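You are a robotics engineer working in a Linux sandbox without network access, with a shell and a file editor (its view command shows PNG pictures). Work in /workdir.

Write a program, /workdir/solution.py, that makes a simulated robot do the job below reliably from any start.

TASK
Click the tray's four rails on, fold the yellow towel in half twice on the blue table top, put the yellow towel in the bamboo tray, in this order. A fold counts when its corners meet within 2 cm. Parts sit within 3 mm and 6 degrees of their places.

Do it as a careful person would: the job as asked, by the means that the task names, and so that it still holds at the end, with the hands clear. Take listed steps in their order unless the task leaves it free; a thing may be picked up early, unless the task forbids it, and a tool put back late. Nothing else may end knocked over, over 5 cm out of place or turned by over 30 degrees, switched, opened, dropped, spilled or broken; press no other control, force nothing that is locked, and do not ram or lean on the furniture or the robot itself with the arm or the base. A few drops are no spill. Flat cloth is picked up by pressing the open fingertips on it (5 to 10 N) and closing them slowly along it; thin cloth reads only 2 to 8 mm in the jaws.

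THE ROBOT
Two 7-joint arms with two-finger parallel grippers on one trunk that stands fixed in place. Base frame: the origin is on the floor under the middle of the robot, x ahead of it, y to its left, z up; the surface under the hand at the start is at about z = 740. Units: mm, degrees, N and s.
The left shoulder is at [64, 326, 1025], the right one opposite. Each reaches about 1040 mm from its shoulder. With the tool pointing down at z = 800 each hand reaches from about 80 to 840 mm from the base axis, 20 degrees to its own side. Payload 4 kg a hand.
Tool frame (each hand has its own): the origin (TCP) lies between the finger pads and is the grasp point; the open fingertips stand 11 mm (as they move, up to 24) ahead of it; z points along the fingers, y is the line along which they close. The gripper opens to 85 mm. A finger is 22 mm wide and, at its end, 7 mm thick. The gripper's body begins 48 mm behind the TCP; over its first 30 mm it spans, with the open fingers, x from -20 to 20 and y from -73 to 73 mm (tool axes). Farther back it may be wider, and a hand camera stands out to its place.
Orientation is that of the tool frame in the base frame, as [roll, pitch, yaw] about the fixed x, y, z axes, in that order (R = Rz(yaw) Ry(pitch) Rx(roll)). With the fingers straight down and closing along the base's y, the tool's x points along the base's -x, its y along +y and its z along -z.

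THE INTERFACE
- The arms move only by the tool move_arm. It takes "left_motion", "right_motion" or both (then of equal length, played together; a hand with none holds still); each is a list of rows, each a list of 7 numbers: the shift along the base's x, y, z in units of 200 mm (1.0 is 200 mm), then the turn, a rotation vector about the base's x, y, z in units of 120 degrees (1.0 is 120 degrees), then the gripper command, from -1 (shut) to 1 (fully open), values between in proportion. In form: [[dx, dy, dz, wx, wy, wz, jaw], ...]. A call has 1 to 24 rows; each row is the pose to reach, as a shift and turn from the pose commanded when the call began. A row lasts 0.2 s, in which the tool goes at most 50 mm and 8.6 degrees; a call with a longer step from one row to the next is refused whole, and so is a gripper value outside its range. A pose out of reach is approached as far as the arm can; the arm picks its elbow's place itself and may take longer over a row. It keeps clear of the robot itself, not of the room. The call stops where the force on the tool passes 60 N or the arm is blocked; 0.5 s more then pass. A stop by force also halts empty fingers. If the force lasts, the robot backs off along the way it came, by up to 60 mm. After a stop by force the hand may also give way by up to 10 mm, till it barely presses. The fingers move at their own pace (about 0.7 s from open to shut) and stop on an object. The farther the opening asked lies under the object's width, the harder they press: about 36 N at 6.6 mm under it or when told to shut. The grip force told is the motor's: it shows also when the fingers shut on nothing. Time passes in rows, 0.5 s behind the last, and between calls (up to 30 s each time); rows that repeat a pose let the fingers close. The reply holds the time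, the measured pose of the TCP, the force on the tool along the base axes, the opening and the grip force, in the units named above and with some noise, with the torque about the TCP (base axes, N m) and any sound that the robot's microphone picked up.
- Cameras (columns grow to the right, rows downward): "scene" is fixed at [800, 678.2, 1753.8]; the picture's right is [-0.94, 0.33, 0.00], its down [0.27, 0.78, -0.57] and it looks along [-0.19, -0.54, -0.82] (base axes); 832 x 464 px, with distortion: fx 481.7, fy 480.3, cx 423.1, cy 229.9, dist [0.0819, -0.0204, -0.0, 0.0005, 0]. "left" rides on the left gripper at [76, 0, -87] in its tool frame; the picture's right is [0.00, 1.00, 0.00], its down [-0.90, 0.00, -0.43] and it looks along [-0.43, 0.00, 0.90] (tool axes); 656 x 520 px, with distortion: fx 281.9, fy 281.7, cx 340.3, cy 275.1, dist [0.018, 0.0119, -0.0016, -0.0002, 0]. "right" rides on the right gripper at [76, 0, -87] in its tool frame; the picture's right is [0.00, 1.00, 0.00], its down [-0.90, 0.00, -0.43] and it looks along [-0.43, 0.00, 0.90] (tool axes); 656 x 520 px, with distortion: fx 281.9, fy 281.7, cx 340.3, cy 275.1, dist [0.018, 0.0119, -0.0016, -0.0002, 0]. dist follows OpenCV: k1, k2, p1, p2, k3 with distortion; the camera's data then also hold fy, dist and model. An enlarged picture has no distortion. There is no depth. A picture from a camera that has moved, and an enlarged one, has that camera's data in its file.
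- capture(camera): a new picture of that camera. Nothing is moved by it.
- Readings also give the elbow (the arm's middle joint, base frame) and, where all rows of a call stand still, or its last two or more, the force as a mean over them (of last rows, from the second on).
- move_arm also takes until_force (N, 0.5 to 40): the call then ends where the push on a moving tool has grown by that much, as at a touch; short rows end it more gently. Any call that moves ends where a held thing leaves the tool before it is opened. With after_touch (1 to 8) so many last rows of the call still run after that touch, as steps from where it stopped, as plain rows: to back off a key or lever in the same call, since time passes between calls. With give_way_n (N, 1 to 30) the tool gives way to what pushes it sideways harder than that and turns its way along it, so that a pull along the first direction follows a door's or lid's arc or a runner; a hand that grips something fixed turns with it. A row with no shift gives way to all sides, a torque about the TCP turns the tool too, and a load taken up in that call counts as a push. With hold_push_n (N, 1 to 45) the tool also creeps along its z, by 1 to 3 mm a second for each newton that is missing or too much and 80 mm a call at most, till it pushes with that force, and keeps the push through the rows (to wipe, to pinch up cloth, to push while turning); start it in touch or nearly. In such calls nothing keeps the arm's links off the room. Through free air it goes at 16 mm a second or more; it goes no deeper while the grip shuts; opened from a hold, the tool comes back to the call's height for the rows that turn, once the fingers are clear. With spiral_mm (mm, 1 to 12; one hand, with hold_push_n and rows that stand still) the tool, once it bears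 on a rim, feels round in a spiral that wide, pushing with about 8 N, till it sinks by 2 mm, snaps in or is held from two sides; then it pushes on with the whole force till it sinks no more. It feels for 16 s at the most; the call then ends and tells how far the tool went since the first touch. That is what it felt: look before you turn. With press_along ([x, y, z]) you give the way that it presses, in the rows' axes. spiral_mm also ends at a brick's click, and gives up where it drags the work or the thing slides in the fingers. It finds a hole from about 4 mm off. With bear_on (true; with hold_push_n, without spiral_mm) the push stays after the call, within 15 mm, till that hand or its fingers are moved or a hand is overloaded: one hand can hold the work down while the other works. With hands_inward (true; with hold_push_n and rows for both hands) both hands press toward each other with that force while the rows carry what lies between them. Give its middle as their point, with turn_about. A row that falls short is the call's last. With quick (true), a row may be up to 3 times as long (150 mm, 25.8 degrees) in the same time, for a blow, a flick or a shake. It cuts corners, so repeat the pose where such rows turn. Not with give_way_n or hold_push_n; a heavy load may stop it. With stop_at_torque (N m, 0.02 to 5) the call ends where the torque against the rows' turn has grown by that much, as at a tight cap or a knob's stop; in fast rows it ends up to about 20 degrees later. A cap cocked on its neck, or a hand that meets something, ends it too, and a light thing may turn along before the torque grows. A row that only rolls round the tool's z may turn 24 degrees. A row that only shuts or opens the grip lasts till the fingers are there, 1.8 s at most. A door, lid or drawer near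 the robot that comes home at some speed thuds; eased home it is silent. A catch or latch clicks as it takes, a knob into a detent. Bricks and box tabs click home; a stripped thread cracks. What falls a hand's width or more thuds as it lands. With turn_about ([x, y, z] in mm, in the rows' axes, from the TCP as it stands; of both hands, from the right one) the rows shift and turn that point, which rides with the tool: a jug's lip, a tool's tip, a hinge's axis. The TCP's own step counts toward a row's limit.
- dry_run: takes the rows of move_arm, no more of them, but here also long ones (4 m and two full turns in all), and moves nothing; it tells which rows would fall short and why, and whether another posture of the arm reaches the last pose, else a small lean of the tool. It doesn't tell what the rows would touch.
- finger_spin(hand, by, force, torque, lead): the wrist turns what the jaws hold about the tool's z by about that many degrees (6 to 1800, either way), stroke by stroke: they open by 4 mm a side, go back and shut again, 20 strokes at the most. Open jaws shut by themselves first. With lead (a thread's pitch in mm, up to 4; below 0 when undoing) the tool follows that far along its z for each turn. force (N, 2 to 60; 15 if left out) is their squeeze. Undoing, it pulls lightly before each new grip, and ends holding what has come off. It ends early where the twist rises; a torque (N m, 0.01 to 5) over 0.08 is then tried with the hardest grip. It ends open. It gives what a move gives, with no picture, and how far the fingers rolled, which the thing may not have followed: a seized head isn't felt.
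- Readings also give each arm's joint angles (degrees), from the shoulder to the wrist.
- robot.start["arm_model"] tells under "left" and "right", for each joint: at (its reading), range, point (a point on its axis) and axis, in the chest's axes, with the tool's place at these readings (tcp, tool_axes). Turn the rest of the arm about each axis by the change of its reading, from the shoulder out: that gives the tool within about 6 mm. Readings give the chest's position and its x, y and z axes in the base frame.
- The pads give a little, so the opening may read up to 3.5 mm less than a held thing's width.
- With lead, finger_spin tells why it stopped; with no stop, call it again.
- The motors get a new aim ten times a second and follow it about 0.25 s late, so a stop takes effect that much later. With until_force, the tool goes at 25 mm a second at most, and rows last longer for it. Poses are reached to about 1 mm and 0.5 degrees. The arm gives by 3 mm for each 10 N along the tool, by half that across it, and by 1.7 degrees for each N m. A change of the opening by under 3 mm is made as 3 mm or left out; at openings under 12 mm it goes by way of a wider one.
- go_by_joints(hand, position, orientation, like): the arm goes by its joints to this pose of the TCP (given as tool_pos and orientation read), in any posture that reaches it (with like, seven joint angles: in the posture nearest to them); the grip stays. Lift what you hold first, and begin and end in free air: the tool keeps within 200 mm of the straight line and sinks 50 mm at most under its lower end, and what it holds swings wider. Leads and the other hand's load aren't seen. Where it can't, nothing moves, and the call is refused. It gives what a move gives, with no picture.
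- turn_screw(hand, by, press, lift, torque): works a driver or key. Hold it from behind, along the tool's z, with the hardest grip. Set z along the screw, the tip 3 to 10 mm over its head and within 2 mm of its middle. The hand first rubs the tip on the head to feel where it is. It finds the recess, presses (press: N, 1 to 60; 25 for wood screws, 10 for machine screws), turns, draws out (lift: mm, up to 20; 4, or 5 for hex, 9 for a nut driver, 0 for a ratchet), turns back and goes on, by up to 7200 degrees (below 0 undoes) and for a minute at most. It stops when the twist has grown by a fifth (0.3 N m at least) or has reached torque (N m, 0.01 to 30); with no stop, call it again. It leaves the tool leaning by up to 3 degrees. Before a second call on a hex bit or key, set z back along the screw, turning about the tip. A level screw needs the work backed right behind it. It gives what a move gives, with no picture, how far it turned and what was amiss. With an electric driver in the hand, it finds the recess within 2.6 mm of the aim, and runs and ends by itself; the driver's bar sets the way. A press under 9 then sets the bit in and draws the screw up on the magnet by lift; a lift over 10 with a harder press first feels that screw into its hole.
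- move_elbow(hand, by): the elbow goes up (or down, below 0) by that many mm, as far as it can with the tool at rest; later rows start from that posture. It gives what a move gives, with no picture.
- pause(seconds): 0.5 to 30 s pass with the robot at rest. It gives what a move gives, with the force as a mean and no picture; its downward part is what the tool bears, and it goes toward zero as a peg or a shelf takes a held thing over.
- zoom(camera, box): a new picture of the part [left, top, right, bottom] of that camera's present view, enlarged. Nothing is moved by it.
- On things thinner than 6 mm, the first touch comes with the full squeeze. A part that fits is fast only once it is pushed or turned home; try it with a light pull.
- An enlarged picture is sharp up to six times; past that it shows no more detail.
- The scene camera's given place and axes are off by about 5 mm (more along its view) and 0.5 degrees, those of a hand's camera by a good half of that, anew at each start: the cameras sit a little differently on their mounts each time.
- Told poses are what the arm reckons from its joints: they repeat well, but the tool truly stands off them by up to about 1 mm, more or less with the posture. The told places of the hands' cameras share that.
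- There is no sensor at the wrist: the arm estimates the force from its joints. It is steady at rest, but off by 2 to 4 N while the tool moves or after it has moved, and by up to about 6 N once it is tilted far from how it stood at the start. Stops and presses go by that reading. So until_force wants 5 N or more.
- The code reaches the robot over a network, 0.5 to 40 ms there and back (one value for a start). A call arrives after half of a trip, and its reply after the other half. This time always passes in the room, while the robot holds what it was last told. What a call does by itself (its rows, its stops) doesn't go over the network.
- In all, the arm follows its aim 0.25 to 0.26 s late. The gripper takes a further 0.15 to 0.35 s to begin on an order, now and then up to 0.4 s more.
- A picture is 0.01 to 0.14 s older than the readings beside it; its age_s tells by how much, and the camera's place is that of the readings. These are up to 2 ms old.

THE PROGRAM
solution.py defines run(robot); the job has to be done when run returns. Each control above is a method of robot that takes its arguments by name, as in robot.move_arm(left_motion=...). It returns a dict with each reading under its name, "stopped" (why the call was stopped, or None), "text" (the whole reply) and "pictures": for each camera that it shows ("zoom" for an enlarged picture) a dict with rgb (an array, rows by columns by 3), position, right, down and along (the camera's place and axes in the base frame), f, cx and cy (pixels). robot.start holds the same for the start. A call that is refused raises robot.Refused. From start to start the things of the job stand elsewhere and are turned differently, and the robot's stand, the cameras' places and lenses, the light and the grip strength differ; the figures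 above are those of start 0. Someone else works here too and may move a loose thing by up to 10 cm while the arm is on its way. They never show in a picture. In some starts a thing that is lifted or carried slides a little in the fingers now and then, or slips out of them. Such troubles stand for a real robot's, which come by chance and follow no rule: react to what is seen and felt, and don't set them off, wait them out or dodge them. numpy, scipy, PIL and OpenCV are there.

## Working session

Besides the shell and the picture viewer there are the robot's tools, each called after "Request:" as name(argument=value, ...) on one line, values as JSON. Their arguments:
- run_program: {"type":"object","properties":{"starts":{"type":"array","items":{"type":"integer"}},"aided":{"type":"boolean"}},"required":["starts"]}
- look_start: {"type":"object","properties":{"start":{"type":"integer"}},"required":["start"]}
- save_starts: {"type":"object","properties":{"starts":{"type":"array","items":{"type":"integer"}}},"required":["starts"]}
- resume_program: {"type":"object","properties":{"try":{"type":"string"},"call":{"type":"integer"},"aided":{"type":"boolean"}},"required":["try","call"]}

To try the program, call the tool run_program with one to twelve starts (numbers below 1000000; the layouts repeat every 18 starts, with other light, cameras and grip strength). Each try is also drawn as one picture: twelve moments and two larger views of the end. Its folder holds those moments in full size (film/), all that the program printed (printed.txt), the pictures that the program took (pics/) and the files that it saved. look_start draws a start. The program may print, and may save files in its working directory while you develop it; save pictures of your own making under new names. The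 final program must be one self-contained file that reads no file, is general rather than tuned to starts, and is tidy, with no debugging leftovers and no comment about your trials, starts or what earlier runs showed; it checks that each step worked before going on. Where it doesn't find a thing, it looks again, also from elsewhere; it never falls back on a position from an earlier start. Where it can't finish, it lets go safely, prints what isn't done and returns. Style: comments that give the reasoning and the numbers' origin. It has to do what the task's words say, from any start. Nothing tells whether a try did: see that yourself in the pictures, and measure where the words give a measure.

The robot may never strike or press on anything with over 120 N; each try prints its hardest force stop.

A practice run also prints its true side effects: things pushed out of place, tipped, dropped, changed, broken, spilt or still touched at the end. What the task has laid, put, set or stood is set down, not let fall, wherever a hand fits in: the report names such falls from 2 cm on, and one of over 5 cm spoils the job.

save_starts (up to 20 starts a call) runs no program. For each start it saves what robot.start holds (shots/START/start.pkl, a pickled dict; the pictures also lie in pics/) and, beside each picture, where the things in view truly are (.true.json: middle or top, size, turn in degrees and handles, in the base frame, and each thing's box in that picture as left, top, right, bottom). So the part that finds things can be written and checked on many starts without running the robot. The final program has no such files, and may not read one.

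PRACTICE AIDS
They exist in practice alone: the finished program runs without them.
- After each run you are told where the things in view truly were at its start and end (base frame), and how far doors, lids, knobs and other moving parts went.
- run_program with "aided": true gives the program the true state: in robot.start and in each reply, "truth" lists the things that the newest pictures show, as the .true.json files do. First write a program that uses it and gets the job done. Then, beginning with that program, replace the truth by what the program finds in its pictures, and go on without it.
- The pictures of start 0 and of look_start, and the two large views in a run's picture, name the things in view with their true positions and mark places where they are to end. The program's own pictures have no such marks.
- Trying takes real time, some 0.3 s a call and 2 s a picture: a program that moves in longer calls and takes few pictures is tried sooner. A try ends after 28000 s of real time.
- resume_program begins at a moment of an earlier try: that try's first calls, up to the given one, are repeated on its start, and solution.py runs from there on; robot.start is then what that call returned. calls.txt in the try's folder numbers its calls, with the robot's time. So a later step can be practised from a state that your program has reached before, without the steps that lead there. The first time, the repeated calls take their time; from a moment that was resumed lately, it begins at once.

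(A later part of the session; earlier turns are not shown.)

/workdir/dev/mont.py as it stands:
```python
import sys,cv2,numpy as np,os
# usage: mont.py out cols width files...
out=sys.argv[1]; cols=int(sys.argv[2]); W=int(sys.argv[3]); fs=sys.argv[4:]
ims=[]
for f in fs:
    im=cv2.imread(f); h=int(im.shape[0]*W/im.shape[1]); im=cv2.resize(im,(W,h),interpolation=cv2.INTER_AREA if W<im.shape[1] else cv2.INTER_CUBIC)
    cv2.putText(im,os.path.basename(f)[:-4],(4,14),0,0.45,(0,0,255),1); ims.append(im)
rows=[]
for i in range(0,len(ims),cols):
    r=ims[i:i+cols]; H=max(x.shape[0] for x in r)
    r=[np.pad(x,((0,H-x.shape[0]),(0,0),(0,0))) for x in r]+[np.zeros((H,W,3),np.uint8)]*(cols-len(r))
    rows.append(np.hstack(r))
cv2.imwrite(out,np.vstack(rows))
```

Request:
resume_program(try="051_start71", call=182, aided=true)

```text
start 71: the program ran to its end; ended at 562 s after 197 calls; force stops 0; side effects: none; picture: runs/066_start71/film.png
truly, at the start (base frame, mm): bamboo tray middle [598.0, -316.0, 758.0], turned 92.0 degrees; long tray rail middle [381.0, 124.0, 747.0], turned 102.0 degrees; long tray rail middle [365.0, 356.0, 747.0], turned -120.0 degrees; short tray rail middle [432.0, 240.0, 753.0], turned -1.0 degrees; short tray rail middle [639.0, 174.0, 747.0], turned -108.0 degrees; yellow towel middle [519.0, -41.0, 760.0], its own corners [[458.0, 59.0, 741.0], [455.0, -84.0, 741.0], [633.0, -103.0, 741.0], [579.0, 87.0, 741.0]], 22% lying open; blue table top top [571.0, -65.0, 740.0], turned 90.0 degrees; bamboo tray top [598.0, -316.0, 748.0], turned -88.0 degrees; cutlery divider middle [411.0, 510.0, 795.0], turned -90.0 degrees; cutlery holder middle [508.0, 510.0, 784.0], turned -90.0 degrees; cutlery divider middle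 [375.0, 510.0, 795.0], turned -90.0 degrees; divider packing middle [393.0, 510.0, 752.0], turned -90.0 degrees; drain bung middle [313.0, 510.0, 751.0], turned -90.0 degrees; glass prong middle [485.0, 595.0, 801.0], turned -90.0 degrees; glass prong middle [529.0, 595.0, 801.0], turned -90.0 degrees; glass prong middle [441.0, 595.0, 801.0], turned -90.0 degrees
truly, at the end (base frame, mm): bamboo tray middle [494.0, -330.0, 758.0], turned 179.0 degrees; long tray rail middle [600.0, -331.0, 779.0], turned 179.0 degrees; long tray rail middle [388.0, -329.0, 779.0], turned 179.0 degrees; short tray rail middle [492.0, -473.0, 779.0], turned -1.0 degrees; short tray rail middle [495.0, -187.0, 779.0], turned -1.0 degrees; yellow towel middle [508.0, -344.0, 752.0], its own corners [[539.0, -458.0, 754.0], [577.0, -448.0, 766.0], [575.0, -458.0, 751.0], [572.0, -449.0, 752.0]], 26% lying open; blue table top top [571.0, -65.0, 740.0], turned 90.0 degrees; bamboo tray top [494.0, -330.0, 748.0], turned -1.0 degrees; cutlery divider middle [411.0, 510.0, 795.0], turned -90.0 degrees; cutlery divider middle [375.0, 510.0, 795.0], turned -90.0 degrees; cutlery holder middle [508.0, 510.0, 784.0], turned -90.0 degrees; divider packing middle [393.0, 510.0, 752.0], turned -90.0 degrees; glass prong middle [397.0, 595.0, 801.0], turned -90.0 degrees; glass prong middle [441.0, 595.0, 801.0], turned -90.0 degrees; drain bung middle [313.0, 510.0, 751.0], turned -90.0 degrees; glass prong middle [485.0, 595.0, 801.0], turned -90.0 degrees
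```

```bash
cd /workdir; cat runs/066_start71/log.txt | grep -v "reset\|^$" | cut -c1-200
```

```text
[3 312s] see 1.01 [[387,308,741],[391,-143,741],[702,-145,741],[700,308,741]] (451 311 453 313 552 547) 0.97 747
[15 325s] see 1.00 [[399,296,741],[391,-150,741],[701,-166,741],[711,286,741]] (446 310 452 312 552 541) 0.98 747
[27 339s] see 1.01 [[385,284,741],[392,-168,741],[704,-165,741],[698,286,741]] (452 312 451 313 551 547) 1.00 747
[27 339s] SPREAD [451.4 313.5 453.8 315.8] [3.3 3.  6.8 6.8] 1.48
[35 350s]   pinched [[388,247,2],[393,-162,1],[704,-162,1],[699,246,2]] (409 311 408 311 517 510) w 6.00 7.20 tips [[683,245,0],[408,244,1]] top 17
[35 350s]    corners ([699.6 285.3] [386.8 281.7])
[38 358s]   carried [[384,-30,442],[376,-19,18],[393,292,20],[383,275,443]] (424 311 423 305 531 517) w 2.30 2.30 tips [[385,261,442],[385,-11,442]] top 459
[44 367s]    corners ([420.4 287. ] [422.2 -21.5])
[48 372s] TRIAL (0.90 8) crease (14.0 -1.00)
[49 372s]   at C [[509,-12,55],[423,-22,2],[421,287,1],[507,289,57]] (102 309 103 301 316 327) w 2.30 2.30 tips [[507,275,55],[509,7,54]] top 72
[54 378s]    corners ([420.8 286.7] [425.2 -22.3])
[58 383s] TRIAL (0.90 -8) crease (-4.00 4.00)
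[59 383s]   at C [[512,-29,57],[425,-23,2],[420,287,1],[507,273,56]] (103 310 104 302 334 312) w 2.30 2.30 tips [[508,259,54],[512,-11,55]] top 72
[64 389s]    corners ([420.  287.5] [424.8 -23. ])
[68 395s] TRIAL (0.90 -24) crease (-15.0 13.0)
[69 395s]   at C [[512,-45,56],[425,-23,2],[420,287,1],[506,258,57]] (105 310 107 303 349 298) w 2.30 2.30 tips [[507,244,55],[512,-27,55]] top 72
[74 401s]    corners ([420.5 287.1] [424.8 -22.4])
[78 406s] TRIAL (0.90 0) crease (-1.00 3.00)
[79 406s]   at C [[512,-21,56],[425,-23,2],[420,287,1],[507,281,56]] (102 310 103 302 326 319) w 2.30 2.30 tips [[509,267,55],[512,-3,55]] top 72
[82 409s]   open [[431,-6,3],[425,-23,2],[418,288,2],[438,290,3]] (18 311 20 296 294 313) w 43.9 44.5 tips [[439,275,14],[443,5,15]] top 20
[86 411s]   off [[431,-6,3],[425,-23,2],[418,288,2],[438,290,3]] (18 311 20 296 294 313) w 43.9 44.5 tips [[438,275,95],[443,6,95]] top 20
[91 417s]   smoothed [[392,-10,1],[408,-26,2],[381,284,2],[388,293,1]] (23 311 11 303 294 320) w 0.00 0.00 tips [[410,275,59],[415,6,61]] top 18
[96 421s] see 0.52 [[392,-10,741],[408,-26,742],[381,284,742],[388,293,741]] (23 311 11 303 294 320) 0.51 758
[96 421s] FOLD1 [322.7 228.3 327.4 217.7] [4.9 9.8 9.8 5.7] 2.04
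[103 431s]   pinched [[401,-17,1],[417,-30,2],[385,282,2],[392,290,1]] (21 314 11 307 299 321) w 8.80 84.8 tips [[592,24,1],[400,-400,256]] top 26
[103 431s]    corners ([618.2 -13.3])
[107 439s]    guess [404.1 -29.1] seen [421.6 -32.6]
[108 439s]   under [[413,-25,1],[425,-35,2],[391,275,1],[398,284,1]] (16 312 11 309 301 320) w 4.00 71.6 tips [[582,27,63],[495,-13,32]] top 88
[112 445s]   scooped [[403,-23,22],[415,-31,24],[392,273,2],[399,282,1]] (15 306 11 306 297 314) w 4.00 2.30 tips [[581,27,63],[438,0,7]] top 88
[115 453s]   carried [[606,-78,334],[618,-68,347],[617,-62,39],[614,-51,33]] (20 308 13 302 296 314) w 4.00 2.30 tips [[687,98,307],[623,-41,317]] top 351
[121 461s]    corners ([589.  193.6] [498.9 -10.6])
[125 464s] TRIAL 0.90 crease (165.5 101.5)
[126 464s]   at C [[458,0,59],[473,11,61],[497,-11,3],[499,-5,3]] (19 67 6 70 69 66) w 4.00 2.30 tips [[516,195,35],[454,39,40]] top 61
[129 468s]   open [[498,15,31],[512,17,15],[499,3,4],[501,9,2]] (21 22 7 30 30 19) w 43.9 23.7 tips [[569,187,9],[466,24,21]] top 31
[133 471s]   off [[500,9,5],[514,15,7],[499,3,3],[501,9,2]] (15 20 6 3 6 15) w 43.9 23.7 tips [[566,176,89],[505,11,74]] top 27
[138 475s] see 0.27 [[500,9,745],[514,15,747],[499,3,743],[501,9,742]] (15 20 6 3 6 15) 0.26 767
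[138 475s] FOLD2 [161.4 236.1 166.6 228. ] [5.  5.  5.9 5.9] 8.06 [[605.1 202.1]
 [465.8 283.8]
 [355.5  75. ]
 [503.3  -1.9]]
[141 479s] > drag_tray [ 490. -330.   90.]
[155 501s] see 0.27 [[500,9,745],[514,15,747],[499,3,743],[501,9,742]] (15 20 6 3 6 15) 0.26 767
[162 512s]   pinched [[465,23,4],[501,14,5],[488,3,3],[491,8,1]] (37 17 6 30 30 12) w 6.80 85.2 tips [[399,103,2],[401,-399,256]] top 40
[162 512s]    corners ([360.5  77.9])
[164 513s]   carried [[443,31,28],[482,13,10],[472,2,10],[475,7,8]] (47 15 6 45 45 9) w 4.40 85.2 tips [[405,103,68],[401,-399,256]] top 100
[166 518s]    guess [503.3  -1.6] seen [477.9  10.7]
[167 518s]   under [[443,31,28],[482,13,10],[472,2,10],[475,7,8]] (47 15 6 45 45 9) w 4.40 70.5 tips [[405,103,67],[467,29,32]] top 100
[171 523s]   scooped [[444,18,31],[486,11,29],[478,3,30],[488,33,11]] (43 11 37 51 37 28) w 4.40 4.00 tips [[405,103,66],[474,45,9]] top 94
[174 531s]   carried [[531,-239,315],[571,-226,308],[568,-238,315],[564,-219,282]] (43 14 38 51 37 28) w 4.40 4.00 tips [[448,-215,269],[545,-215,278]] top 315
[176 532s]   carried [[529,-235,257],[570,-223,248],[566,-234,256],[562,-219,221]] (44 14 38 51 37 28) w 4.40 4.00 tips [[447,-215,206],[544,-216,218]] top 257
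[178 534s]   carried [[529,-285,227],[570,-273,218],[566,-285,226],[563,-269,191]] (44 15 39 52 37 28) w 4.40 4.00 tips [[447,-263,179],[544,-266,187]] top 227
[180 537s]   carried [[530,-374,143],[570,-362,135],[567,-374,143],[563,-358,108]] (43 15 39 51 37 28) w 4.40 4.00 tips [[446,-347,100],[544,-356,104]] top 143
[182 539s]   carried [[529,-434,66],[569,-423,56],[566,-433,65],[562,-418,30]] (43 14 38 51 37 27) w 4.40 4.00 tips [[447,-404,27],[543,-415,26]] top 66
[184 541s]   open [[529,-436,62],[569,-424,59],[562,-434,66],[563,-417,30]] (42 14 40 50 33 30) w 43.9 24.4 tips [[446,-426,31],[542,-404,30]] top 66
[188 543s]   off [[539,-458,14],[577,-448,26],[575,-458,11],[572,-449,12]] (41 18 10 34 36 15) w 43.9 24.4 tips [[446,-426,112],[544,-416,107]] top 42
[197 562s] see 0.26 [[539,-458,754],[577,-448,766],[575,-458,751],[572,-449,752]] (41 18 10 34 36 15) 0.26 782
[197 562s] STOWED [226.8 157.9 225.  168.4] [6.5 6.5 7.2 8.4] [ 507.2 -336.2] [ 494.2 -329.1   89.4]
```

```bash
cd /workdir; ls runs/066_start71/pics | grep -v json | tail -62 | tr '\n' ' '
```

```text
277_left.png 278_right.png 279_scene.png 283_left.png 284_right.png 287_left.png 288_right.png 289_scene.png 293_left.png 294_right.png 297_left.png 298_right.png 299_scene.png 302_scene.png 303_left.png 304_right.png 306_scene.png 307_left.png 308_right.png 311_scene.png 312_left.png 313_right.png 316_right.png 319_left.png 323_scene.png 327_right.png 328_scene.png 332_scene.png 335_scene.png 340_left.png 341_right.png 344_left.png 345_right.png 346_scene.png 349_scene.png 350_left.png 351_right.png 353_scene.png 354_left.png 355_right.png 358_right.png 361_right.png 373_right.png 376_right.png 379_left.png 383_scene.png 385_scene.png 387_right.png 388_scene.png 392_scene.png 395_scene.png 397_scene.png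 399_scene.png 401_scene.png 403_scene.png 405_scene.png 406_left.png 407_right.png 409_scene.png 410_left.png 411_right.png 418_right.png 
```

```bash
cd /workdir; P=runs/066_start71/pics; python3 dev/mont.py pics/m.png 4 440 $P/307_left.png $P/308_right.png $P/312_left.png $P/313_right.png $P/316_right.png $P/327_right.png $P/340_left.png $P/341_right.png $P/344_left.png $P/345_right.png $P/354_left.png $P/355_right.png $P/358_right.png $P/379_left.png $P/387_right.png $P/418_right.png
```

```text
(no output)
```

View /workdir/pics/m.png

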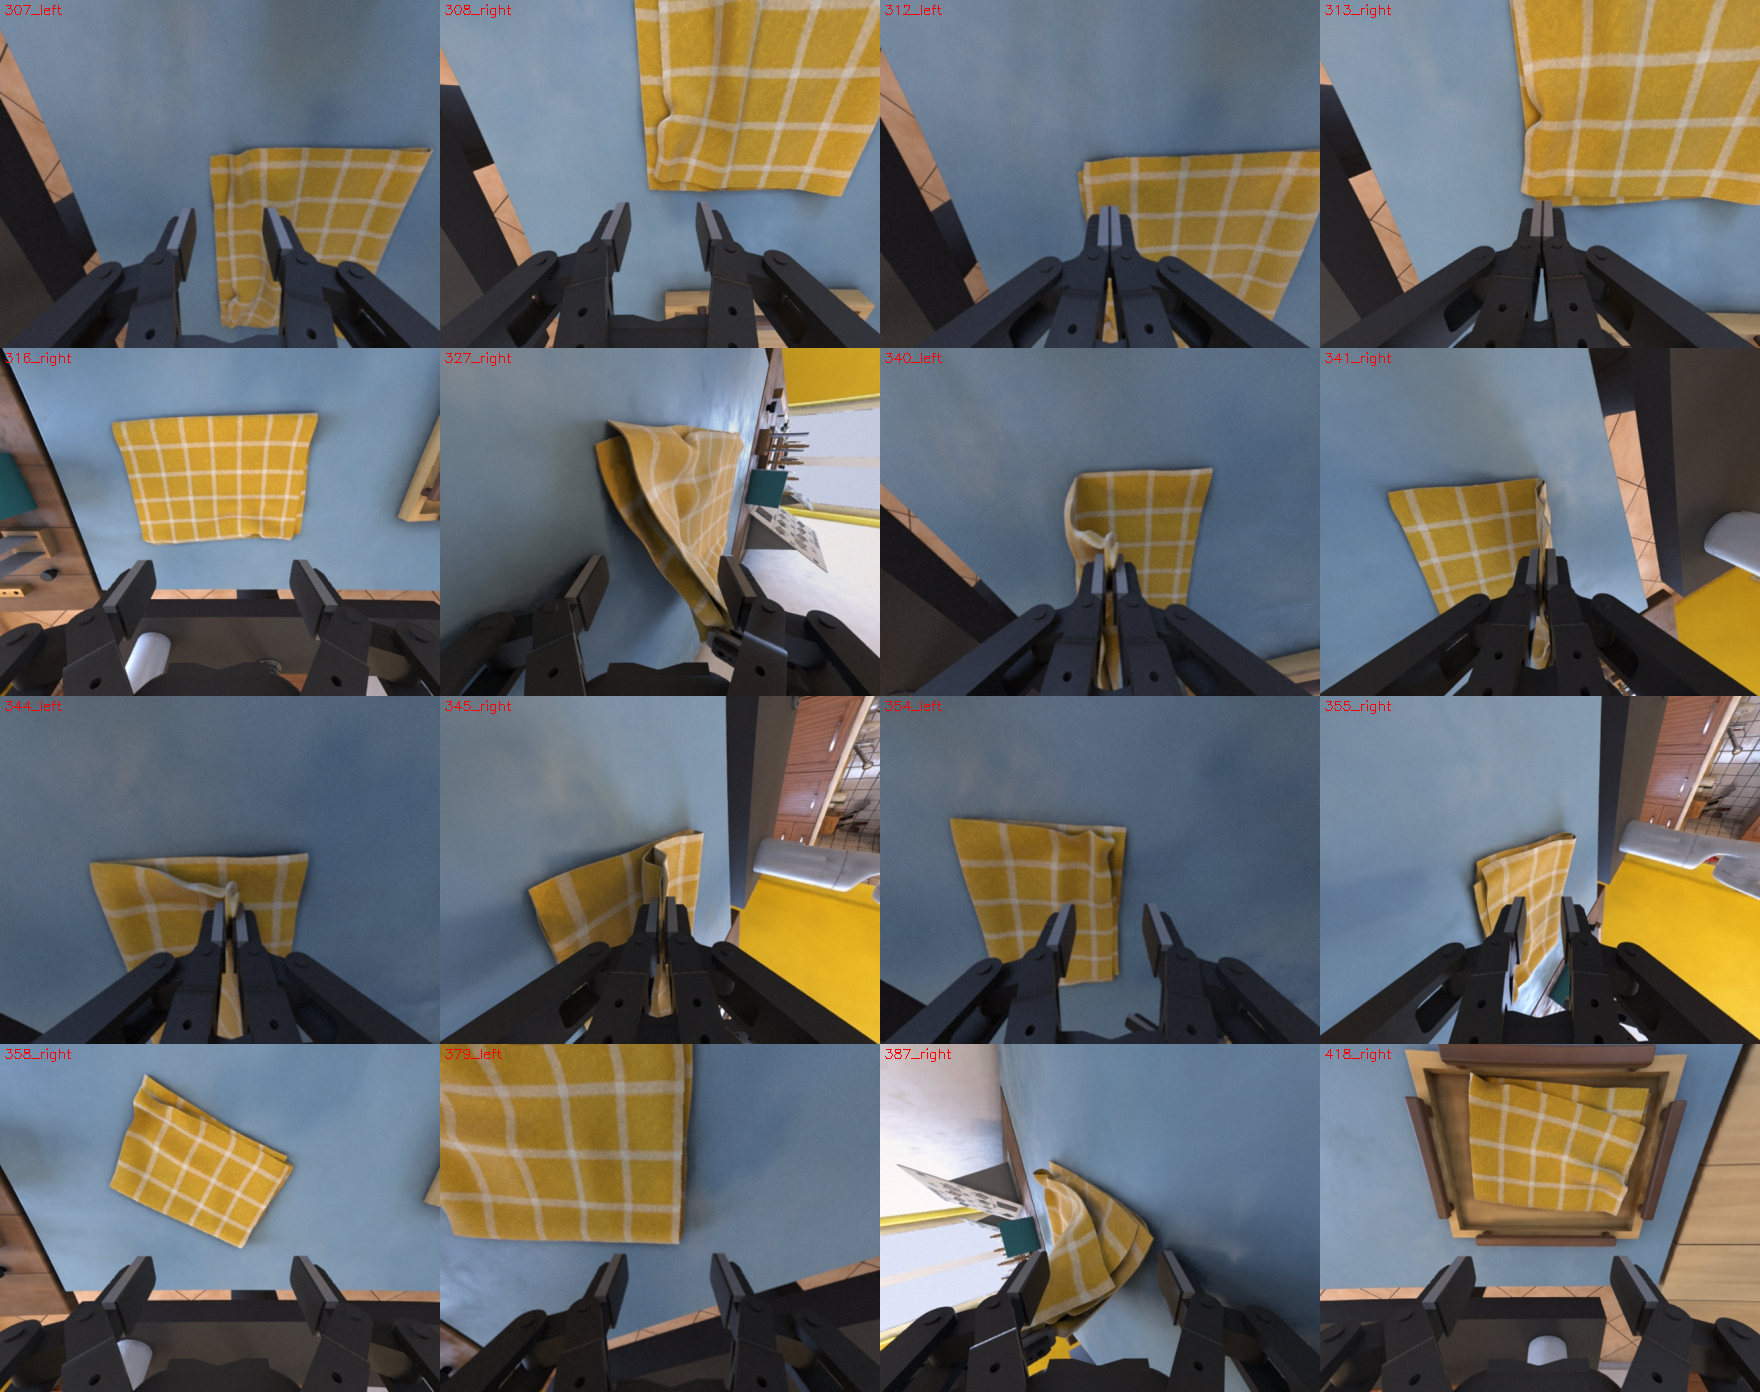

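```bash
cd /workdir; awk '$1>=115 && $1<=134' runs/066_start71/joints.txt; grep -n "" runs/066_start71/calls.txt | sed -n '300,316p' | cut -c1-220; sed -n '/^def drag_tray/,/^def /p' dev/railwork.py; cat dev/offl.py
```

```text
116 move_arm 454 [650, 115, 1043] [24, 47, 14, 36, -11, 96, -81] [343, 209, 1312] [590, -30, 1052] [29, 52, 34, 29, -43, 111, -132] [354, -172, 1281]
117 move_arm 456 [532, 170, 1015] [28, 26, 15, 79, -7, 74, -78] [228, 248, 1402] [476, 27, 1025] [46, 45, 37, 52, -39, 104, -134] [274, -119, 1320]
118 move_arm 460 [425, 220, 882] [27, 21, 14, 115, -8, 43, -73] [201, 265, 1416] [368, 78, 890] [64, 44, 37, 82, -41, 76, -132] [195, -71, 1328]
119 move_arm 461 [462, 203, 879] [27, 26, 13, 107, -9, 46, -74] [229, 251, 1402] [404, 60, 888] [59, 45, 37, 79, -40, 78, -130] [221, -74, 1317]
122 move_arm 463 [496, 204, 848] [24, 32, 12, 105, -11, 42, -71] [265, 245, 1382] [446, 45, 851] [42, 58, 29, 65, -48, 92, -123] [331, -96, 1246]
123 move_arm 464 [514, 196, 799] [23, 38, 10, 105, -13, 34, -69] [303, 235, 1355] [471, 31, 794] [29, 76, 22, 44, -54, 107, -124] [420, -138, 1127]
127 move_arm 466 [541, 184, 775] [22, 43, 10, 100, -14, 33, -69] [328, 226, 1333] [492, 19, 767] [24, 84, 20, 31, -56, 112, -127] [446, -167, 1064]
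128 move_arm 468 [567, 187, 772] [23, 45, 11, 95, -13, 36, -70] [338, 219, 1320] [484, 15, 774] [24, 82, 20, 36, -56, 111, -125] [442, -163, 1081]
132 move_arm 471 [564, 176, 853] [24, 38, 13, 92, -12, 47, -72] [298, 229, 1357] [521, 1, 828] [21, 77, 21, 36, -58, 112, -124] [444, -186, 1118]
300:300 459.6 s move_arm
301:301 460.9 s move_arm
302:302 460.9 s capture
303:303 461.0 s capture
304:304 462.8 s move_arm
305:305 464.5 s move_arm
306:306 464.6 s capture
307:307 464.6 s capture
308:308 464.7 s capture
309:309 466.1 s move_arm
310:310 468.1 s move_arm
311:311 468.2 s capture
312:312 468.2 s capture
313:313 468.3 s capture
314:314 470.6 s move_arm
315:315 470.7 s capture
316:316 470.7 s capture
def drag_tray(bench, goal):
    """Slide the tray to that pose by the middle of one side, and see where it came to stand."""
    for _ in range(3):
        start = bench.tray.copy()
        if dist(start[:2], goal[:2]) < 12 and abs(goal[2] - start[2]) < 5:
            return
        stages = [start + (goal - start) * t for t in np.linspace(0, 1, 7)]
        # The side that stays nearest the shoulder is the surest to be in reach all the way.
        k = min(range(4), key=lambda k: max(dist(slot(t, k)[0], (420, -326)) for t in stages))
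        z = SEATED_Z - 2 if k in bench.filled else FLOOR_Z + TIP + 4
        middle, out, _ = slot(stages[3], k)
        heading = heading_near("right", middle, angle(across(out)), 180) - stages[3][2]
        path = [pose(at(slot(t, k)[0], z), heading + t[2], opening=0) for t in stages]
        bench.move(right=changed(path[0], at(path[0], CARRY_Z), opening=40))
        if not take_hold(bench, "right", changed(path[0], opening=40)):
            locate_tray(bench)
            continue
        try:
            bench.move(right=path[1:], step=12, turn=4)
        finally:
            bench.grip("right", 40)
            bench.lift("right", CARRY_Z)
        locate_tray(bench)
    if dist(bench.tray[:2], goal[:2]) > 25 or abs(goal[2] - bench.tray[2]) > 12:
        raise Mishap("the tray did not follow the hand")


def take_hold(bench, hand, q):
# offline walk through the fold routines with a fake robot: reach and wrist roll
import re,sys
src=''.join(open(f'/workdir/dev/{f}.py').read() for f in 'lib tray rails railwork towel towelwork foldwork'.split()); exec(src)
def arm(hand,q):
    z=axes(q)[:,2]; w=q[:3]-WRIST*z; line=w-SHOULDER[hand]; span=np.linalg.norm(line); line/=span
    a=np.arccos(np.clip((span**2+FOREARM**2-UPPER_ARM**2)/(2*span*FOREARM),-1,1)); f=line*np.cos(a)-unit(UP-line[2]*line)*np.sin(a)
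    x0=unit(f-(f@z)*z); x=axes(q)[:,0]
    return w,w-FOREARM*f,span,np.degrees(np.arccos(f@z)),np.degrees(np.arctan2(np.cross(x,x0)@z,x@x0))
class Fake(Bench):
    def __init__(s,table,tray): s.table=np.array(table,float); s.tray=np.array(tray,float); s.q={h:aside(h) for h in HANDS}
    def width(s,h): return max(4.5,s.q[h][6])
    def look(s,h): return None
    def go_empty(s,drift=0,**g): s.move(**g)
    def move(s,step=0,rest=0,**g):
        P_={h:np.atleast_2d(g[h]) for h in HANDS if h in g}; n=len(next(iter(P_.values())))
        for i in (range(n) if n<4 or len(P_)==2 and P_['left'][0][6]==0 else [n-1]):
            for h in P_: s.q[h]=P_[h][i]
            A={h:arm(h,s.q[h]) for h in HANDS}
            pts={h:np.vstack([np.linspace(A[h][1],A[h][0],12),np.linspace(A[h][0],s.q[h][:3]-100*axes(s.q[h])[:,2],12)]) for h in HANDS}
            if 'hold_push_n' not in g: print('|'.join('%4d %4d %3d h%4d l%3d %3d sp%3d b%3d r%4d'%(*(tip_of(s.q[h])-[0,0,740]),s.q[h][3],*s.q[h][4:6],*A[h][2:]) if h in P_ else ' '*43 for h in HANDS),'gap %d'%np.linalg.norm(pts['left'][:,None]-pts['right'],axis=2).min())
def find_corner(b,v,g,o): return g
def dbg_corners(*a): pass
def find_crease(*a): return 6
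dbg_trial=dbg_mark=dbg_seen=dbg_corners
R=lambda x0,x1,y0,y1:Shape(np.array([[x1,y0],[x1,y1],[x0,y1],[x0,y0]],float),np.zeros(4))
if __name__=='__main__':
    B=Fake((571,-65),(490,-330,90)); print('F1'); first_fold(B,R(390,703,-165,285)); m=B.towel
    print('F2'); second_fold(B,R(m[0]-112,m[0]+112,m[1]-156,m[1]+156)); m=B.towel
    print('ST'); S=R(-112,112,-78,78); S=Shape(m+S.corners@np.array([way(P['H']),way(P['H']+90)]),S.faults); print(S.corners); stow(B,S)
```

```bash
cd /workdir; for d in runs/063_* runs/051_*; do echo -n "$d "; grep -B1 SPREAD $d/log.txt | sed 's/^\[[0-9]* [0-9]*s\] //; s/\[\[.*\]\]//' | tr '\n' ' ' | sed 's/  */ /g' | cut -c1-170; echo " strokes $(sed -n '/RAILS DONE/,/SPREAD/p' $d/log.txt | grep -c ' see ')"; done; grep -h "RAILS DONE" runs/063_*/log.txt | cut -c1-30 | tr '\n' ' '
```

```text
runs/063_start72  File "solution.py", line 1658, in towel_stage C,S=spread(A); log('SPREAD',S.lengths,S.faults,S.skew) 
 strokes 2
runs/063_start73  File "solution.py", line 1658, in towel_stage C,S=spread(A); log('SPREAD',S.lengths,S.faults,S.skew) 
 strokes 2
runs/063_start74 see 1.02 (450 317 454 315 550 553) 0.98 746 SPREAD [456.2 312. 455.7 314.8] [4. 4. 4.4 4.4] 6.22 
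 strokes 6
runs/063_start75  File "solution.py", line 1658, in towel_stage C,S=spread(A); log('SPREAD',S.lengths,S.faults,S.skew) 
 strokes 3
runs/063_start76 see 1.01 (453 312 438 299 551 529) 1.00 748 SPREAD [455.6 312. 454.1 313.6] [14.9 14.9 3.8 3.9] 2.48 
 strokes 17
runs/063_start77  File "solution.py", line 1658, in towel_stage C,S=spread(A); log('SPREAD',S.lengths,S.faults,S.skew) 
 strokes 3
runs/063_start78 see 1.01 (443 314 452 316 552 543) 0.99 748 SPREAD [455.9 312.6 443.2 317.3] [6.7 5. 4. 6.7] 11.2 
 strokes 13
runs/063_start79  File "solution.py", line 1658, in towel_stage C,S=spread(A); log('SPREAD',S.lengths,S.faults,S.skew) 
 strokes 9
runs/063_start80  File "solution.py", line 1658, in towel_stage C,S=spread(A); log('SPREAD',S.lengths,S.faults,S.skew) 
 strokes 3
runs/063_start81 see 0.99 (441 312 434 317 542 536) 0.98 762 SPREAD [453.3 310.1 441.8 313.5] [11.9 3.1 3.9 11.9] 15.4 
 strokes 7
runs/063_start82 see 1.00 (454 313 453 310 554 546) 0.98 747 SPREAD [449. 309.3 452.1 317.2] [2.6 5.4 4.4 4.4] 9.36 
 strokes 6
runs/063_start83 see 0.99 (447 308 453 284 532 545) 0.96 755 SPREAD [449.8 310.9 445.4 312.7] [ 2.7 11.5 11.5 6. ] 2.58 
 strokes 4
runs/051_start54 see 1.00 (453 312 452 316 553 548) 1.00 746 SPREAD [450.5 314.5 453.2 311.4] [3.6 3.1 5.7 5.7] 3.46 
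 strokes 8
runs/051_start56  strokes 2
runs/051_start57  strokes 2
runs/051_start58 see 1.00 (454 310 452 307 551 545) 0.99 747 SPREAD [445.7 313.8 451.2 315.2] [4.1 4.4 4.9 4.9] 4.92 
 strokes 6
runs/051_start59 see 1.01 (449 315 456 310 551 549) 0.98 750 SPREAD [451.9 308.7 456.3 317.1] [3.1 5.1 5.1 3.3] 8.32 
 strokes 13
runs/051_start61  strokes 2
runs/051_start62 see 1.01 (444 316 450 317 553 543) 0.99 749 SPREAD [454.8 311.5 445.2 318.4] [5.8 4.4 4.4 5.8] 8.94 
 strokes 13
runs/051_start64 see 1.01 (454 314 452 313 554 548) 0.99 746 SPREAD [450.3 313.8 448.3 316. ] [3.7 4.5 3. 3.4] 7.91 
 strokes 8
runs/051_start66 see 1.00 (445 312 448 313 546 544) 0.97 749 SPREAD [447.8 312.6 444.6 316.2] [3.7 4.3 3.6 3.7] 2.62 
 strokes 6
runs/051_start68  File "solution.py", line 1445, in towel_stage C,S=spread(A); log('SPREAD',S.lengths,S.faults,S.skew) 
 strokes 24
runs/051_start70  strokes 7
runs/051_start71 see 1.01 (451 311 453 313 552 547) 0.97 747 SPREAD [453.3 311.6 453.6 314.6] [3.4 3.9 7.5 7.5] 0.03 
 strokes 6
[145 211s] RAILS DONE 0 {} [165 238s] RAILS DONE 1 {'zl1' [182 241s] RAILS DONE 2 {'zl1' [162 220s] RAILS DONE 3 {} [205 262s] RAILS DONE 4 {'zl1' [145 199s] RAILS DONE 5 {'zl1' [197 253s] RAILS DONE 6 {} [237 305s] RAILS DONE 7 {'zl1' [186 232s] RAILS DONE 8 {'zl1' [168 228s] RAILS DONE 9 {} [180 282s] RAILS DONE 10 {'zl1 [194 269s] RAILS DONE 11 {'zl1 
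```

```bash
cd /workdir; ls dev; wc -l dev/*.py; cat dev/foldwork.py
```

```text
an1.py
an2.py
an3.py
b.sh
crop.py
cx.py
d24.py
dbg.py
ds.py
e1.py
e2.py
e3.py
e4.py
ed.py
ex.py
foldwork.py
layouts.pkl
ld.py
lib.py
m1.py
m2.py
m3.py
mont.py
off.py
offl.py
old
ortho.py
q.sh
queue
rails.py
railwork.py
rows.py
s.sh
sum.sh
t1.py
t10.py
t11.py
t2.py
t3.py
t4.py
t5.py
t6.py
t7.py
t8.py
t9.py
t_inhand.py
t_inhand2.py
t_rails.py
t_roll.py
t_roll2.py
towel.py
towelwork.py
tray.py
v.sh
var.py
x1.py
x2.py
x3.py
x4.py
x5.py
x6.py
x7.py
x8.py
x9.py
xq.py
    18 dev/an1.py
    10 dev/an2.py
    18 dev/an3.py
    11 dev/crop.py
    36 dev/cx.py
     2 dev/d24.py
    67 dev/dbg.py
    15 dev/ds.py
    48 dev/e1.py
    25 dev/e2.py
    91 dev/e3.py
    40 dev/e4.py
     4 dev/ed.py
   110 dev/ex.py
   268 dev/foldwork.py
    10 dev/ld.py
   409 dev/lib.py
    10 dev/m1.py
     5 dev/m2.py
    14 dev/m3.py
    13 dev/mont.py
    13 dev/off.py
    29 dev/offl.py
     8 dev/ortho.py
   154 dev/rails.py
   365 dev/railwork.py
    10 dev/rows.py
     8 dev/t1.py
     9 dev/t10.py
    11 dev/t11.py
     9 dev/t2.py
    26 dev/t3.py
    10 dev/t4.py
     7 dev/t5.py
    18 dev/t6.py
     5 dev/t7.py
    12 dev/t8.py
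     8 dev/t9.py
    16 dev/t_inhand.py
     3 dev/t_inhand2.py
    19 dev/t_rails.py
    28 dev/t_roll.py
    12 dev/t_roll2.py
   103 dev/towel.py
   183 dev/towelwork.py
    91 dev/tray.py
     2 dev/var.py
     9 dev/x1.py
    18 dev/x2.py
    18 dev/x3.py
    25 dev/x4.py
    47 dev/x5.py
    20 dev/x6.py
    26 dev/x7.py
    19 dev/x8.py
     6 dev/x9.py
    11 dev/xq.py
  2582 total


# ---------------------------------------------------------------- holding the towel by an edge

# How a hand holds an edge: its fingertips lie depth behind that edge and inset within the side edge.
# turn is its heading less that of the line from the right hand to the left; lean is how it lets go.
Hold = namedtuple("Hold", "depth inset turn lean")
PINCH = 42.0            # so much cloth buckles up between the jaws; less is too stiff
BITE, NIP = 26.0, 18.0  # a corner held flat: the fingertips' depth, and their inset
P = dict(short1=2.0, shear=8.0, z1=18.0, zl1=0.0, inset=20.0, taut1=0.9, crease1={'left': 229.0, 'right': 223.0}, tries=3, tol=3.5, gain=1.0,
         explore=[(.9, 8), (.9, -8), (.9, -24), (.9, 0)], pat=[(8, 50), (4, 6), (50, 6), (50, 60)],
         short2=13.0, in2=6.0, taut2=0.9, H=65.0, sl=24.0, sz=18.0, sy=0.0, sturn=-180.0, lift=70.0)


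def find_corner(bench, view, guess, outward):
    """The corner of the cloth, within 50 mm of guess, that points in that direction."""
    level = grid(guess, angle(outward), (70, 50), TABLE_Z + 2, 1.0)
    reddish = (view.sample(level, view.red) > 0.22) & view.shows(level) & (bench.inside(level) > 3)
    labels, count = ndimage.label(ndimage.binary_opening(reddish, disc(1)))
    dye = np.bincount(labels[view.sample(level, view.dyed) > 0.5], minlength=count + 2)[1:]
    points = level[labels == 1 + dye.argmax()][:, :2]
    reach = (points - guess) @ unit(outward)
    if dye.max() < 200 or reach.max() > 66:
        raise Mishap("a corner of the towel is not where it should be")
    # The middle of the outermost 4 mm of a right-angled corner lies 3 mm behind its point.
    return points[reach > reach.max() - 4].mean(0) + 3 * unit(outward)


def find_crease(view, guess, ahead):
    """How far beyond guess the cloth ends in that direction."""
    level = grid(guess, angle(ahead), (60, 15), TABLE_Z + 6, 1.0)
    blue = (view.sample(level, view.red) < 0.22) & view.shows(level)
    return float(np.median(np.where(blue.any(0), blue.argmax(0), 120))) - 60


def pinch_edge(bench, holds, corners, heading, inward):
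    """One finger pins the cloth, the other stands just off its edge and sweeps that up against the first.
    The jaws lean a little, so that the outer finger surely reaches the top."""
    def astride(corners):
        tips = {h: corners[h] + PINCH * inward - SIDE[h] * holds[h].inset * way(heading) for h in holds}
        return {h: finger_pose(reaching(h, at(tips[h], TABLE_Z + 8), heading + holds[h].turn, 2.5 * inward, PINCH + 12), -inward)
                for h in holds}

    hover(bench, astride(corners), 70)
    seen = {h: find_corner(bench, bench.look(h), corners[h], SIDE[h] * way(heading) - inward) for h in holds}
    if max(dist(seen[h], corners[h]) for h in holds) > 25:
        raise Mishap("the towel has been moved")
    bench.move(**astride(seen))
    bench.move(**{h: bench.q[h] for h in holds}, rest=6, hold_push_n=12)
    bench.move(**{h: [changed(bench.q[h], opening=w, shift=at(inward, 0) * (bench.q[h][6] - w) / 2)
                      for w in np.linspace(bench.q[h][6] - 4, 0, 11)] for h in holds}, rest=2, hold_push_n=12)
    if min(bench.width(h) for h in holds) < 0.7:
        raise Mishap("the fingers missed the cloth")
    return seen


def scoop(bench, hand, corner, heading, inward, layers):
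    """Go under the edge beside the other hand, which holds it up, run along it and take the corner flat
    between the pads. A pinch there would curl the corner and shift its layers. Returns where it lay."""
    def jaws(far, depth, opening, rise=0.0):
        # At 58 degrees the open knuckles just clear the top; the lower finger is 7 mm thick.
        tip = at(corner + far * along + depth * inward, TABLE_Z + 7 + rise)
        return finger_pose(tip_pose(tip, heading - 180, 58 * inward, opening), inward)

    along = way(heading)
    entry = (tip_of(bench.q[OTHER[hand]])[:2] - corner) @ along - 90
    bench.move(**{hand: [jaws(entry, -30, 70, 150), jaws(entry, -15, 70)]})
    seen = find_corner(bench, bench.look(hand), corner, -along - inward)
    dbg_seen(bench, corner, seen)
    bench.move(**{hand: jaws(entry, BITE + 6, 70)}, step=8)
    corner = corner + along * ((seen - corner) @ along)
    bench.move(**{hand: jaws(NIP, BITE, 50)}, step=8)
    bench.move(**{hand: [jaws(NIP, BITE, w) for w in (40, 30, 22, 14, 6, 0)]}, rest=2)
    dbg_mark(bench, "scooped", 0)
    if bench.width(hand) < 0.7 * layers:
        raise Mishap("the fingers did not get the corner")
    return corner


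def take_side(bench, corner, crease, inward, hold, layers):
    """Take a side of the folded towel: the left hand pinches it near the crease, where the layers can't
    shift, and lifts it; the right hand scoops the loose corners."""
    along = unit(crease - corner)
    crease = pinch_edge(bench, {"left": hold}, {"left": crease - 8 * along}, angle(along), inward)["left"]
    carry(bench, [{"left": changed(bench.q["left"], shift=at(-8 * along, P['lift']))}], 12)
    return {"left": crease, "right": scoop(bench, "right", corner, angle(along), inward, layers)}


def holding(holds, corners, heading, ahead, place, share=1.0):
    """The hands in the upright planes that run ahead from these corners. place(hand) tells how far and
    how high; share is the part of its last lean that a hand has by then."""
    station = {}
    for hand, hold in holds.items():
        far, high = place(hand)
        spot = corners[hand] - SIDE[hand] * hold.inset * way(heading) + far * ahead
        station[hand] = reaching(hand, at(spot, TABLE_Z + high), heading + hold.turn, share * hold.lean * ahead, 0)
    return station


def ends(middle, heading, width):
    return {h: middle + SIDE[h] * way(heading) * width / 2 for h in HANDS}


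def hang_up(bench, holds, corners, heading, inward, goal, turn, height, least=0.35):
    """Peel the cloth off the top by its held edge, and swing it round until that edge stands so high
    over the goal with that heading. The hands keep their distance."""
    sense = np.sign(inward @ across(way(heading)))
    start, width = (corners["left"] + corners["right"]) / 2, dist(*corners.values())
    stations = []
    for done, rise in ((0.0, 0.12), (0.3, 0.4), (0.6, 0.7), (0.85, 1.0), (1.0, 1.0)):
        turned = heading + done * (turn - heading)
        middle = start + done * (goal - start) + inward * (35 + 0.35 * height * rise) * (1 - done)
        stations.append(holding(holds, ends(middle, turned, width), turned, sense * across(way(turned)),
                                lambda h: (0.0, rise * (height - holds[h].depth)), 1 - (1 - least) * (0.15 + 0.85 * done)))
    carry(bench, stations, 20)
    return ends(goal, turn, width)


def release(bench, holds, poses, outward):
    """Open so that the held edge springs flat, with the finger still that could drag it. A hand that
    has a finger under the cloth draws it out before it rises."""
    under = {h: holds[h].lean > 0 for h in holds}
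    opened = {h: [finger_pose(changed(poses[h], opening=w), -outward if under[h] else outward)
                  for w in np.linspace(12, 24 if under[h] else 44, 4)] for h in holds}
    bench.move(**opened)
    dbg_mark(bench, "open")
    away = {h: [-(30 + 20 * (holds[h].lean > 45)) * axes(poses[h])[:, 2] * [1, 1, holds[h].lean < 45] + z * UP if under[h]
                else (z + 30) * UP for z in (0, 50)] for h in holds}
    bench.move(**{h: [reaching(h, tip_of(q[-1]) + shift, q[-1][3], q[-1][4:6], q[-1][6]) for shift in away[h]]
                  for h, q in opened.items()}, step=10)
    dbg_mark(bench, "off")


def smooth(bench, spots, heading, outward):
    """A pinched edge stays arched. Shut fingertips brush that out, just above the doubled cloth."""
    def tips(far, high):
        return {h: reaching(h, at(spots[h] + far * outward, TABLE_Z + high), heading, opening=0) for h in spots}

    path = [tips(*place) for place in P['pat']]
    bench.move(**path[0], rest=2)
    bench.move(**{h: [s[h] for s in path[1:]] for h in spots}, step=10)
    dbg_mark(bench, "smoothed")


# ---------------------------------------------------------------- folding

class Fold:
    """Lay the lower part of the hanging cloth ahead from about these corners, and the upper part back
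    on it. Turning an edge over would leave the held part tucked under; this way it keeps its face up."""

    def __init__(self, bench, holds, corners, heading, length, overhang=0.0):
        self.bench, self.holds, self.corners, self.heading = bench, holds, corners, heading
        self.ahead = across(way(heading)) * (1 if heading < 80 else -1)
        self.shift = {h: 0.0 for h in HANDS}
        self.crease = (length - overhang) / 2 - 3       # the bend itself takes 6 mm
        self.top = {h: self.crease + overhang - holds[h].depth for h in HANDS}      # from there to the fingertips

    def go(self, place, share, step=15):
        corners = {h: self.corners[h] + self.shift[h] * way(self.heading) for h in HANDS}
        station = holding(self.holds, corners, self.heading, self.ahead, lambda h: place(h, self.top[h]), share)
        carry(self.bench, [station], step)
        return station

    def touch_down(self, brush):
        """The lower edge meets the top at a flat angle, so that it trails instead of stubbing."""
        self.go(lambda h, top: (40 - brush, self.crease + top + 8), 0.35)
        self.go(lambda h, top: (80, self.crease + top - 19), 0.35)

    def lay_lower(self, overshoot=45):
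        self.go(lambda h, top: (self.crease + overshoot, top), 0.3)
        self.go(lambda h, top: (self.crease + 5, top - 2), 0.3)

    def find_corners(self):
        """Each hand goes by its own camera, whose error cancels between taking a corner and laying it."""
        side = way(self.heading)
        self.corners = {h: find_corner(self.bench, self.bench.look(h), self.corners[h], SIDE[h] * side - self.ahead)
                        for h in HANDS}
        dbg_corners(self.bench, self.corners)

    def lay_upper(self, taut):
        """The crease rolls back while the upper part is drawn taut, and stays once that lies on the lower."""
        self.go(lambda h, top: (self.crease, 0) + taut[h] * top * way(128), 0.6, 12)
        self.go(lambda h, top: (self.crease - 0.73 * top, 0.3 * top), 0.9, 12)

    def lower_lengths(self):
        inset = {h: -SIDE[h] * 35 * way(self.heading) for h in HANDS}
        return {h: self.crease + find_crease(self.bench.look(h), self.corners[h] + self.crease * self.ahead + inset[h], self.ahead)
                for h in HANDS}

    def set_down(self, short, high):
        return self.go(lambda h, top: (self.crease - top + short[h], high[h]), 1.0, 12)


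def first_fold(bench, shape):
    """Take the left hem, and leave the towel with both hems toward the robot."""
    far, near = shape.side(1)
    heading = angle(far - near)
    inward = -across(way(heading))
    holds = {h: Hold(38.0, P['inset'], 0.0, P['zl1']) for h in HANDS}
    corners = pinch_edge(bench, holds, {"left": far, "right": near}, heading, inward)
    # The right hand needs 160 mm beside the tray for the second fold.
    middle, ahead = np.array([near_x(bench) + 35, free_y(bench, TOWEL[1] + 130, 60) + 65]), way(0)
    corners = hang_up(bench, holds, corners, heading, inward, middle - 40 * ahead, 90, TOWEL[0] + 30)
    fold = Fold(bench, holds, {h: corners[h] + 40 * ahead for h in HANDS}, 90, TOWEL[0])
    fold.touch_down(40)
    taut, shift = P['taut1'], P['shear']
    plan = list(P['explore'])
    for attempt in range(P['tries'] + len(plan)):
        if plan:
            taut, shift = plan.pop(0)
        if attempt:
            fold.go(lambda h, top: (fold.crease - 0.45 * top, 0.7 * top), 0.6)
            fold.shift = {h: 0.0 for h in HANDS}
        fold.lay_lower()
        fold.find_corners()
        fold.shift = {h: shift for h in HANDS}
        fold.lay_upper({h: taut for h in HANDS})
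        errors = {h: length - P['crease1'][h] for h, length in fold.lower_lengths().items()}
        dbg_trial(bench, (taut, shift), list(errors.values()))
        if max(map(abs, errors.values())) <= P['tol'] and not plan:
            break
        taut = np.clip(taut + (errors["left"] + errors["right"]) / 2 / 130, 0.75, 1.0)
        shift = np.clip(shift - (errors["left"] - errors["right"]) / P['gain'], -30, 30)
    fold.shift = {h: P['shear'] for h in HANDS}
    down = fold.set_down({h: P['short1'] for h in HANDS}, {h: P['z1'] for h in HANDS})
    release(bench, holds, down, -ahead)
    if P['pat']:
        smooth(bench, {h: tip_of(down[h])[:2] for h in HANDS}, 90, -ahead)
    bench.towel = middle + ahead * TOWEL[0] / 4


def second_fold(bench, shape):
    """Take the right side, and leave the towel with its corners away from the robot."""
    corner, crease = shape.side(3)
    heading, turn = angle(crease - corner), P['H']
    inward, ahead = across(way(heading)), across(way(turn))
    holds = {"left": Hold(36.0, 26.0, 0.0, -5.0), "right": Hold(BITE, NIP, -180.0, 58.0)}
    corners = take_side(bench, corner, crease, inward, holds["left"], 2)
    middle = np.array([near_x(bench) + 185, free_y(bench, 480, 30)])
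    corners = hang_up(bench, holds, corners, heading, inward, middle - 90 * ahead, turn, TOWEL[1] + 30)
    fold = Fold(bench, holds, {h: corners[h] + 90 * ahead for h in HANDS}, turn, TOWEL[1])
    fold.touch_down(90)
    fold.lay_lower()
    fold.find_corners()
    fold.shift['right'] = P['in2']
    fold.lay_upper({h: P['taut2'] for h in HANDS})
    dbg_trial(bench, P['taut2'], list(fold.lower_lengths().values()))
    release(bench, holds, fold.set_down({"left": 0, "right": P['short2']}, {"left": 10, "right": 14}), -ahead)
    bench.towel = middle + ahead * TOWEL[1] / 4


def stow(bench, shape):
    """Carry the twice folded towel by its hems into the tray, which stands crosswise, and trail it in."""
    crease, corner = shape.side(2)
    heading, turn = angle(crease - corner), 180 + wrap(bench.tray[2] - 90, 180)
    inward, ahead, length = -across(way(heading)), -across(way(turn)), TOWEL[0] / 2
    holds = {"left": Hold(36.0, 20.0, P['sturn'], -18.0), "right": Hold(BITE, NIP, -180.0, P['sl'])}
    corners = take_side(bench, corner, crease, inward, holds["left"], 4)
    hems = bench.tray[:2] + (P['sy'] - length / 2) * ahead
    corners = hang_up(bench, holds, corners, heading, inward, hems + length * ahead, turn, length + 80, 1.3)
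    corners = {h: corners[h] - length * ahead for h in HANDS}
    floor = FLOOR_Z - TABLE_Z
    for far, high in ((1.0, 1.05), (0.75, 0.88), (0.3, 0.42), (0.0, 0.0)):
        down = holding(holds, corners, turn, ahead, lambda h: (holds[h].depth + far * (length - holds[h].depth),
                                                               floor + P['sz'] * (1 - far) + high * (length - holds[h].depth)))
        carry(bench, [down], 12)
    release(bench, holds, down, -ahead)
    bench.towel = bench.tray[:2]
```

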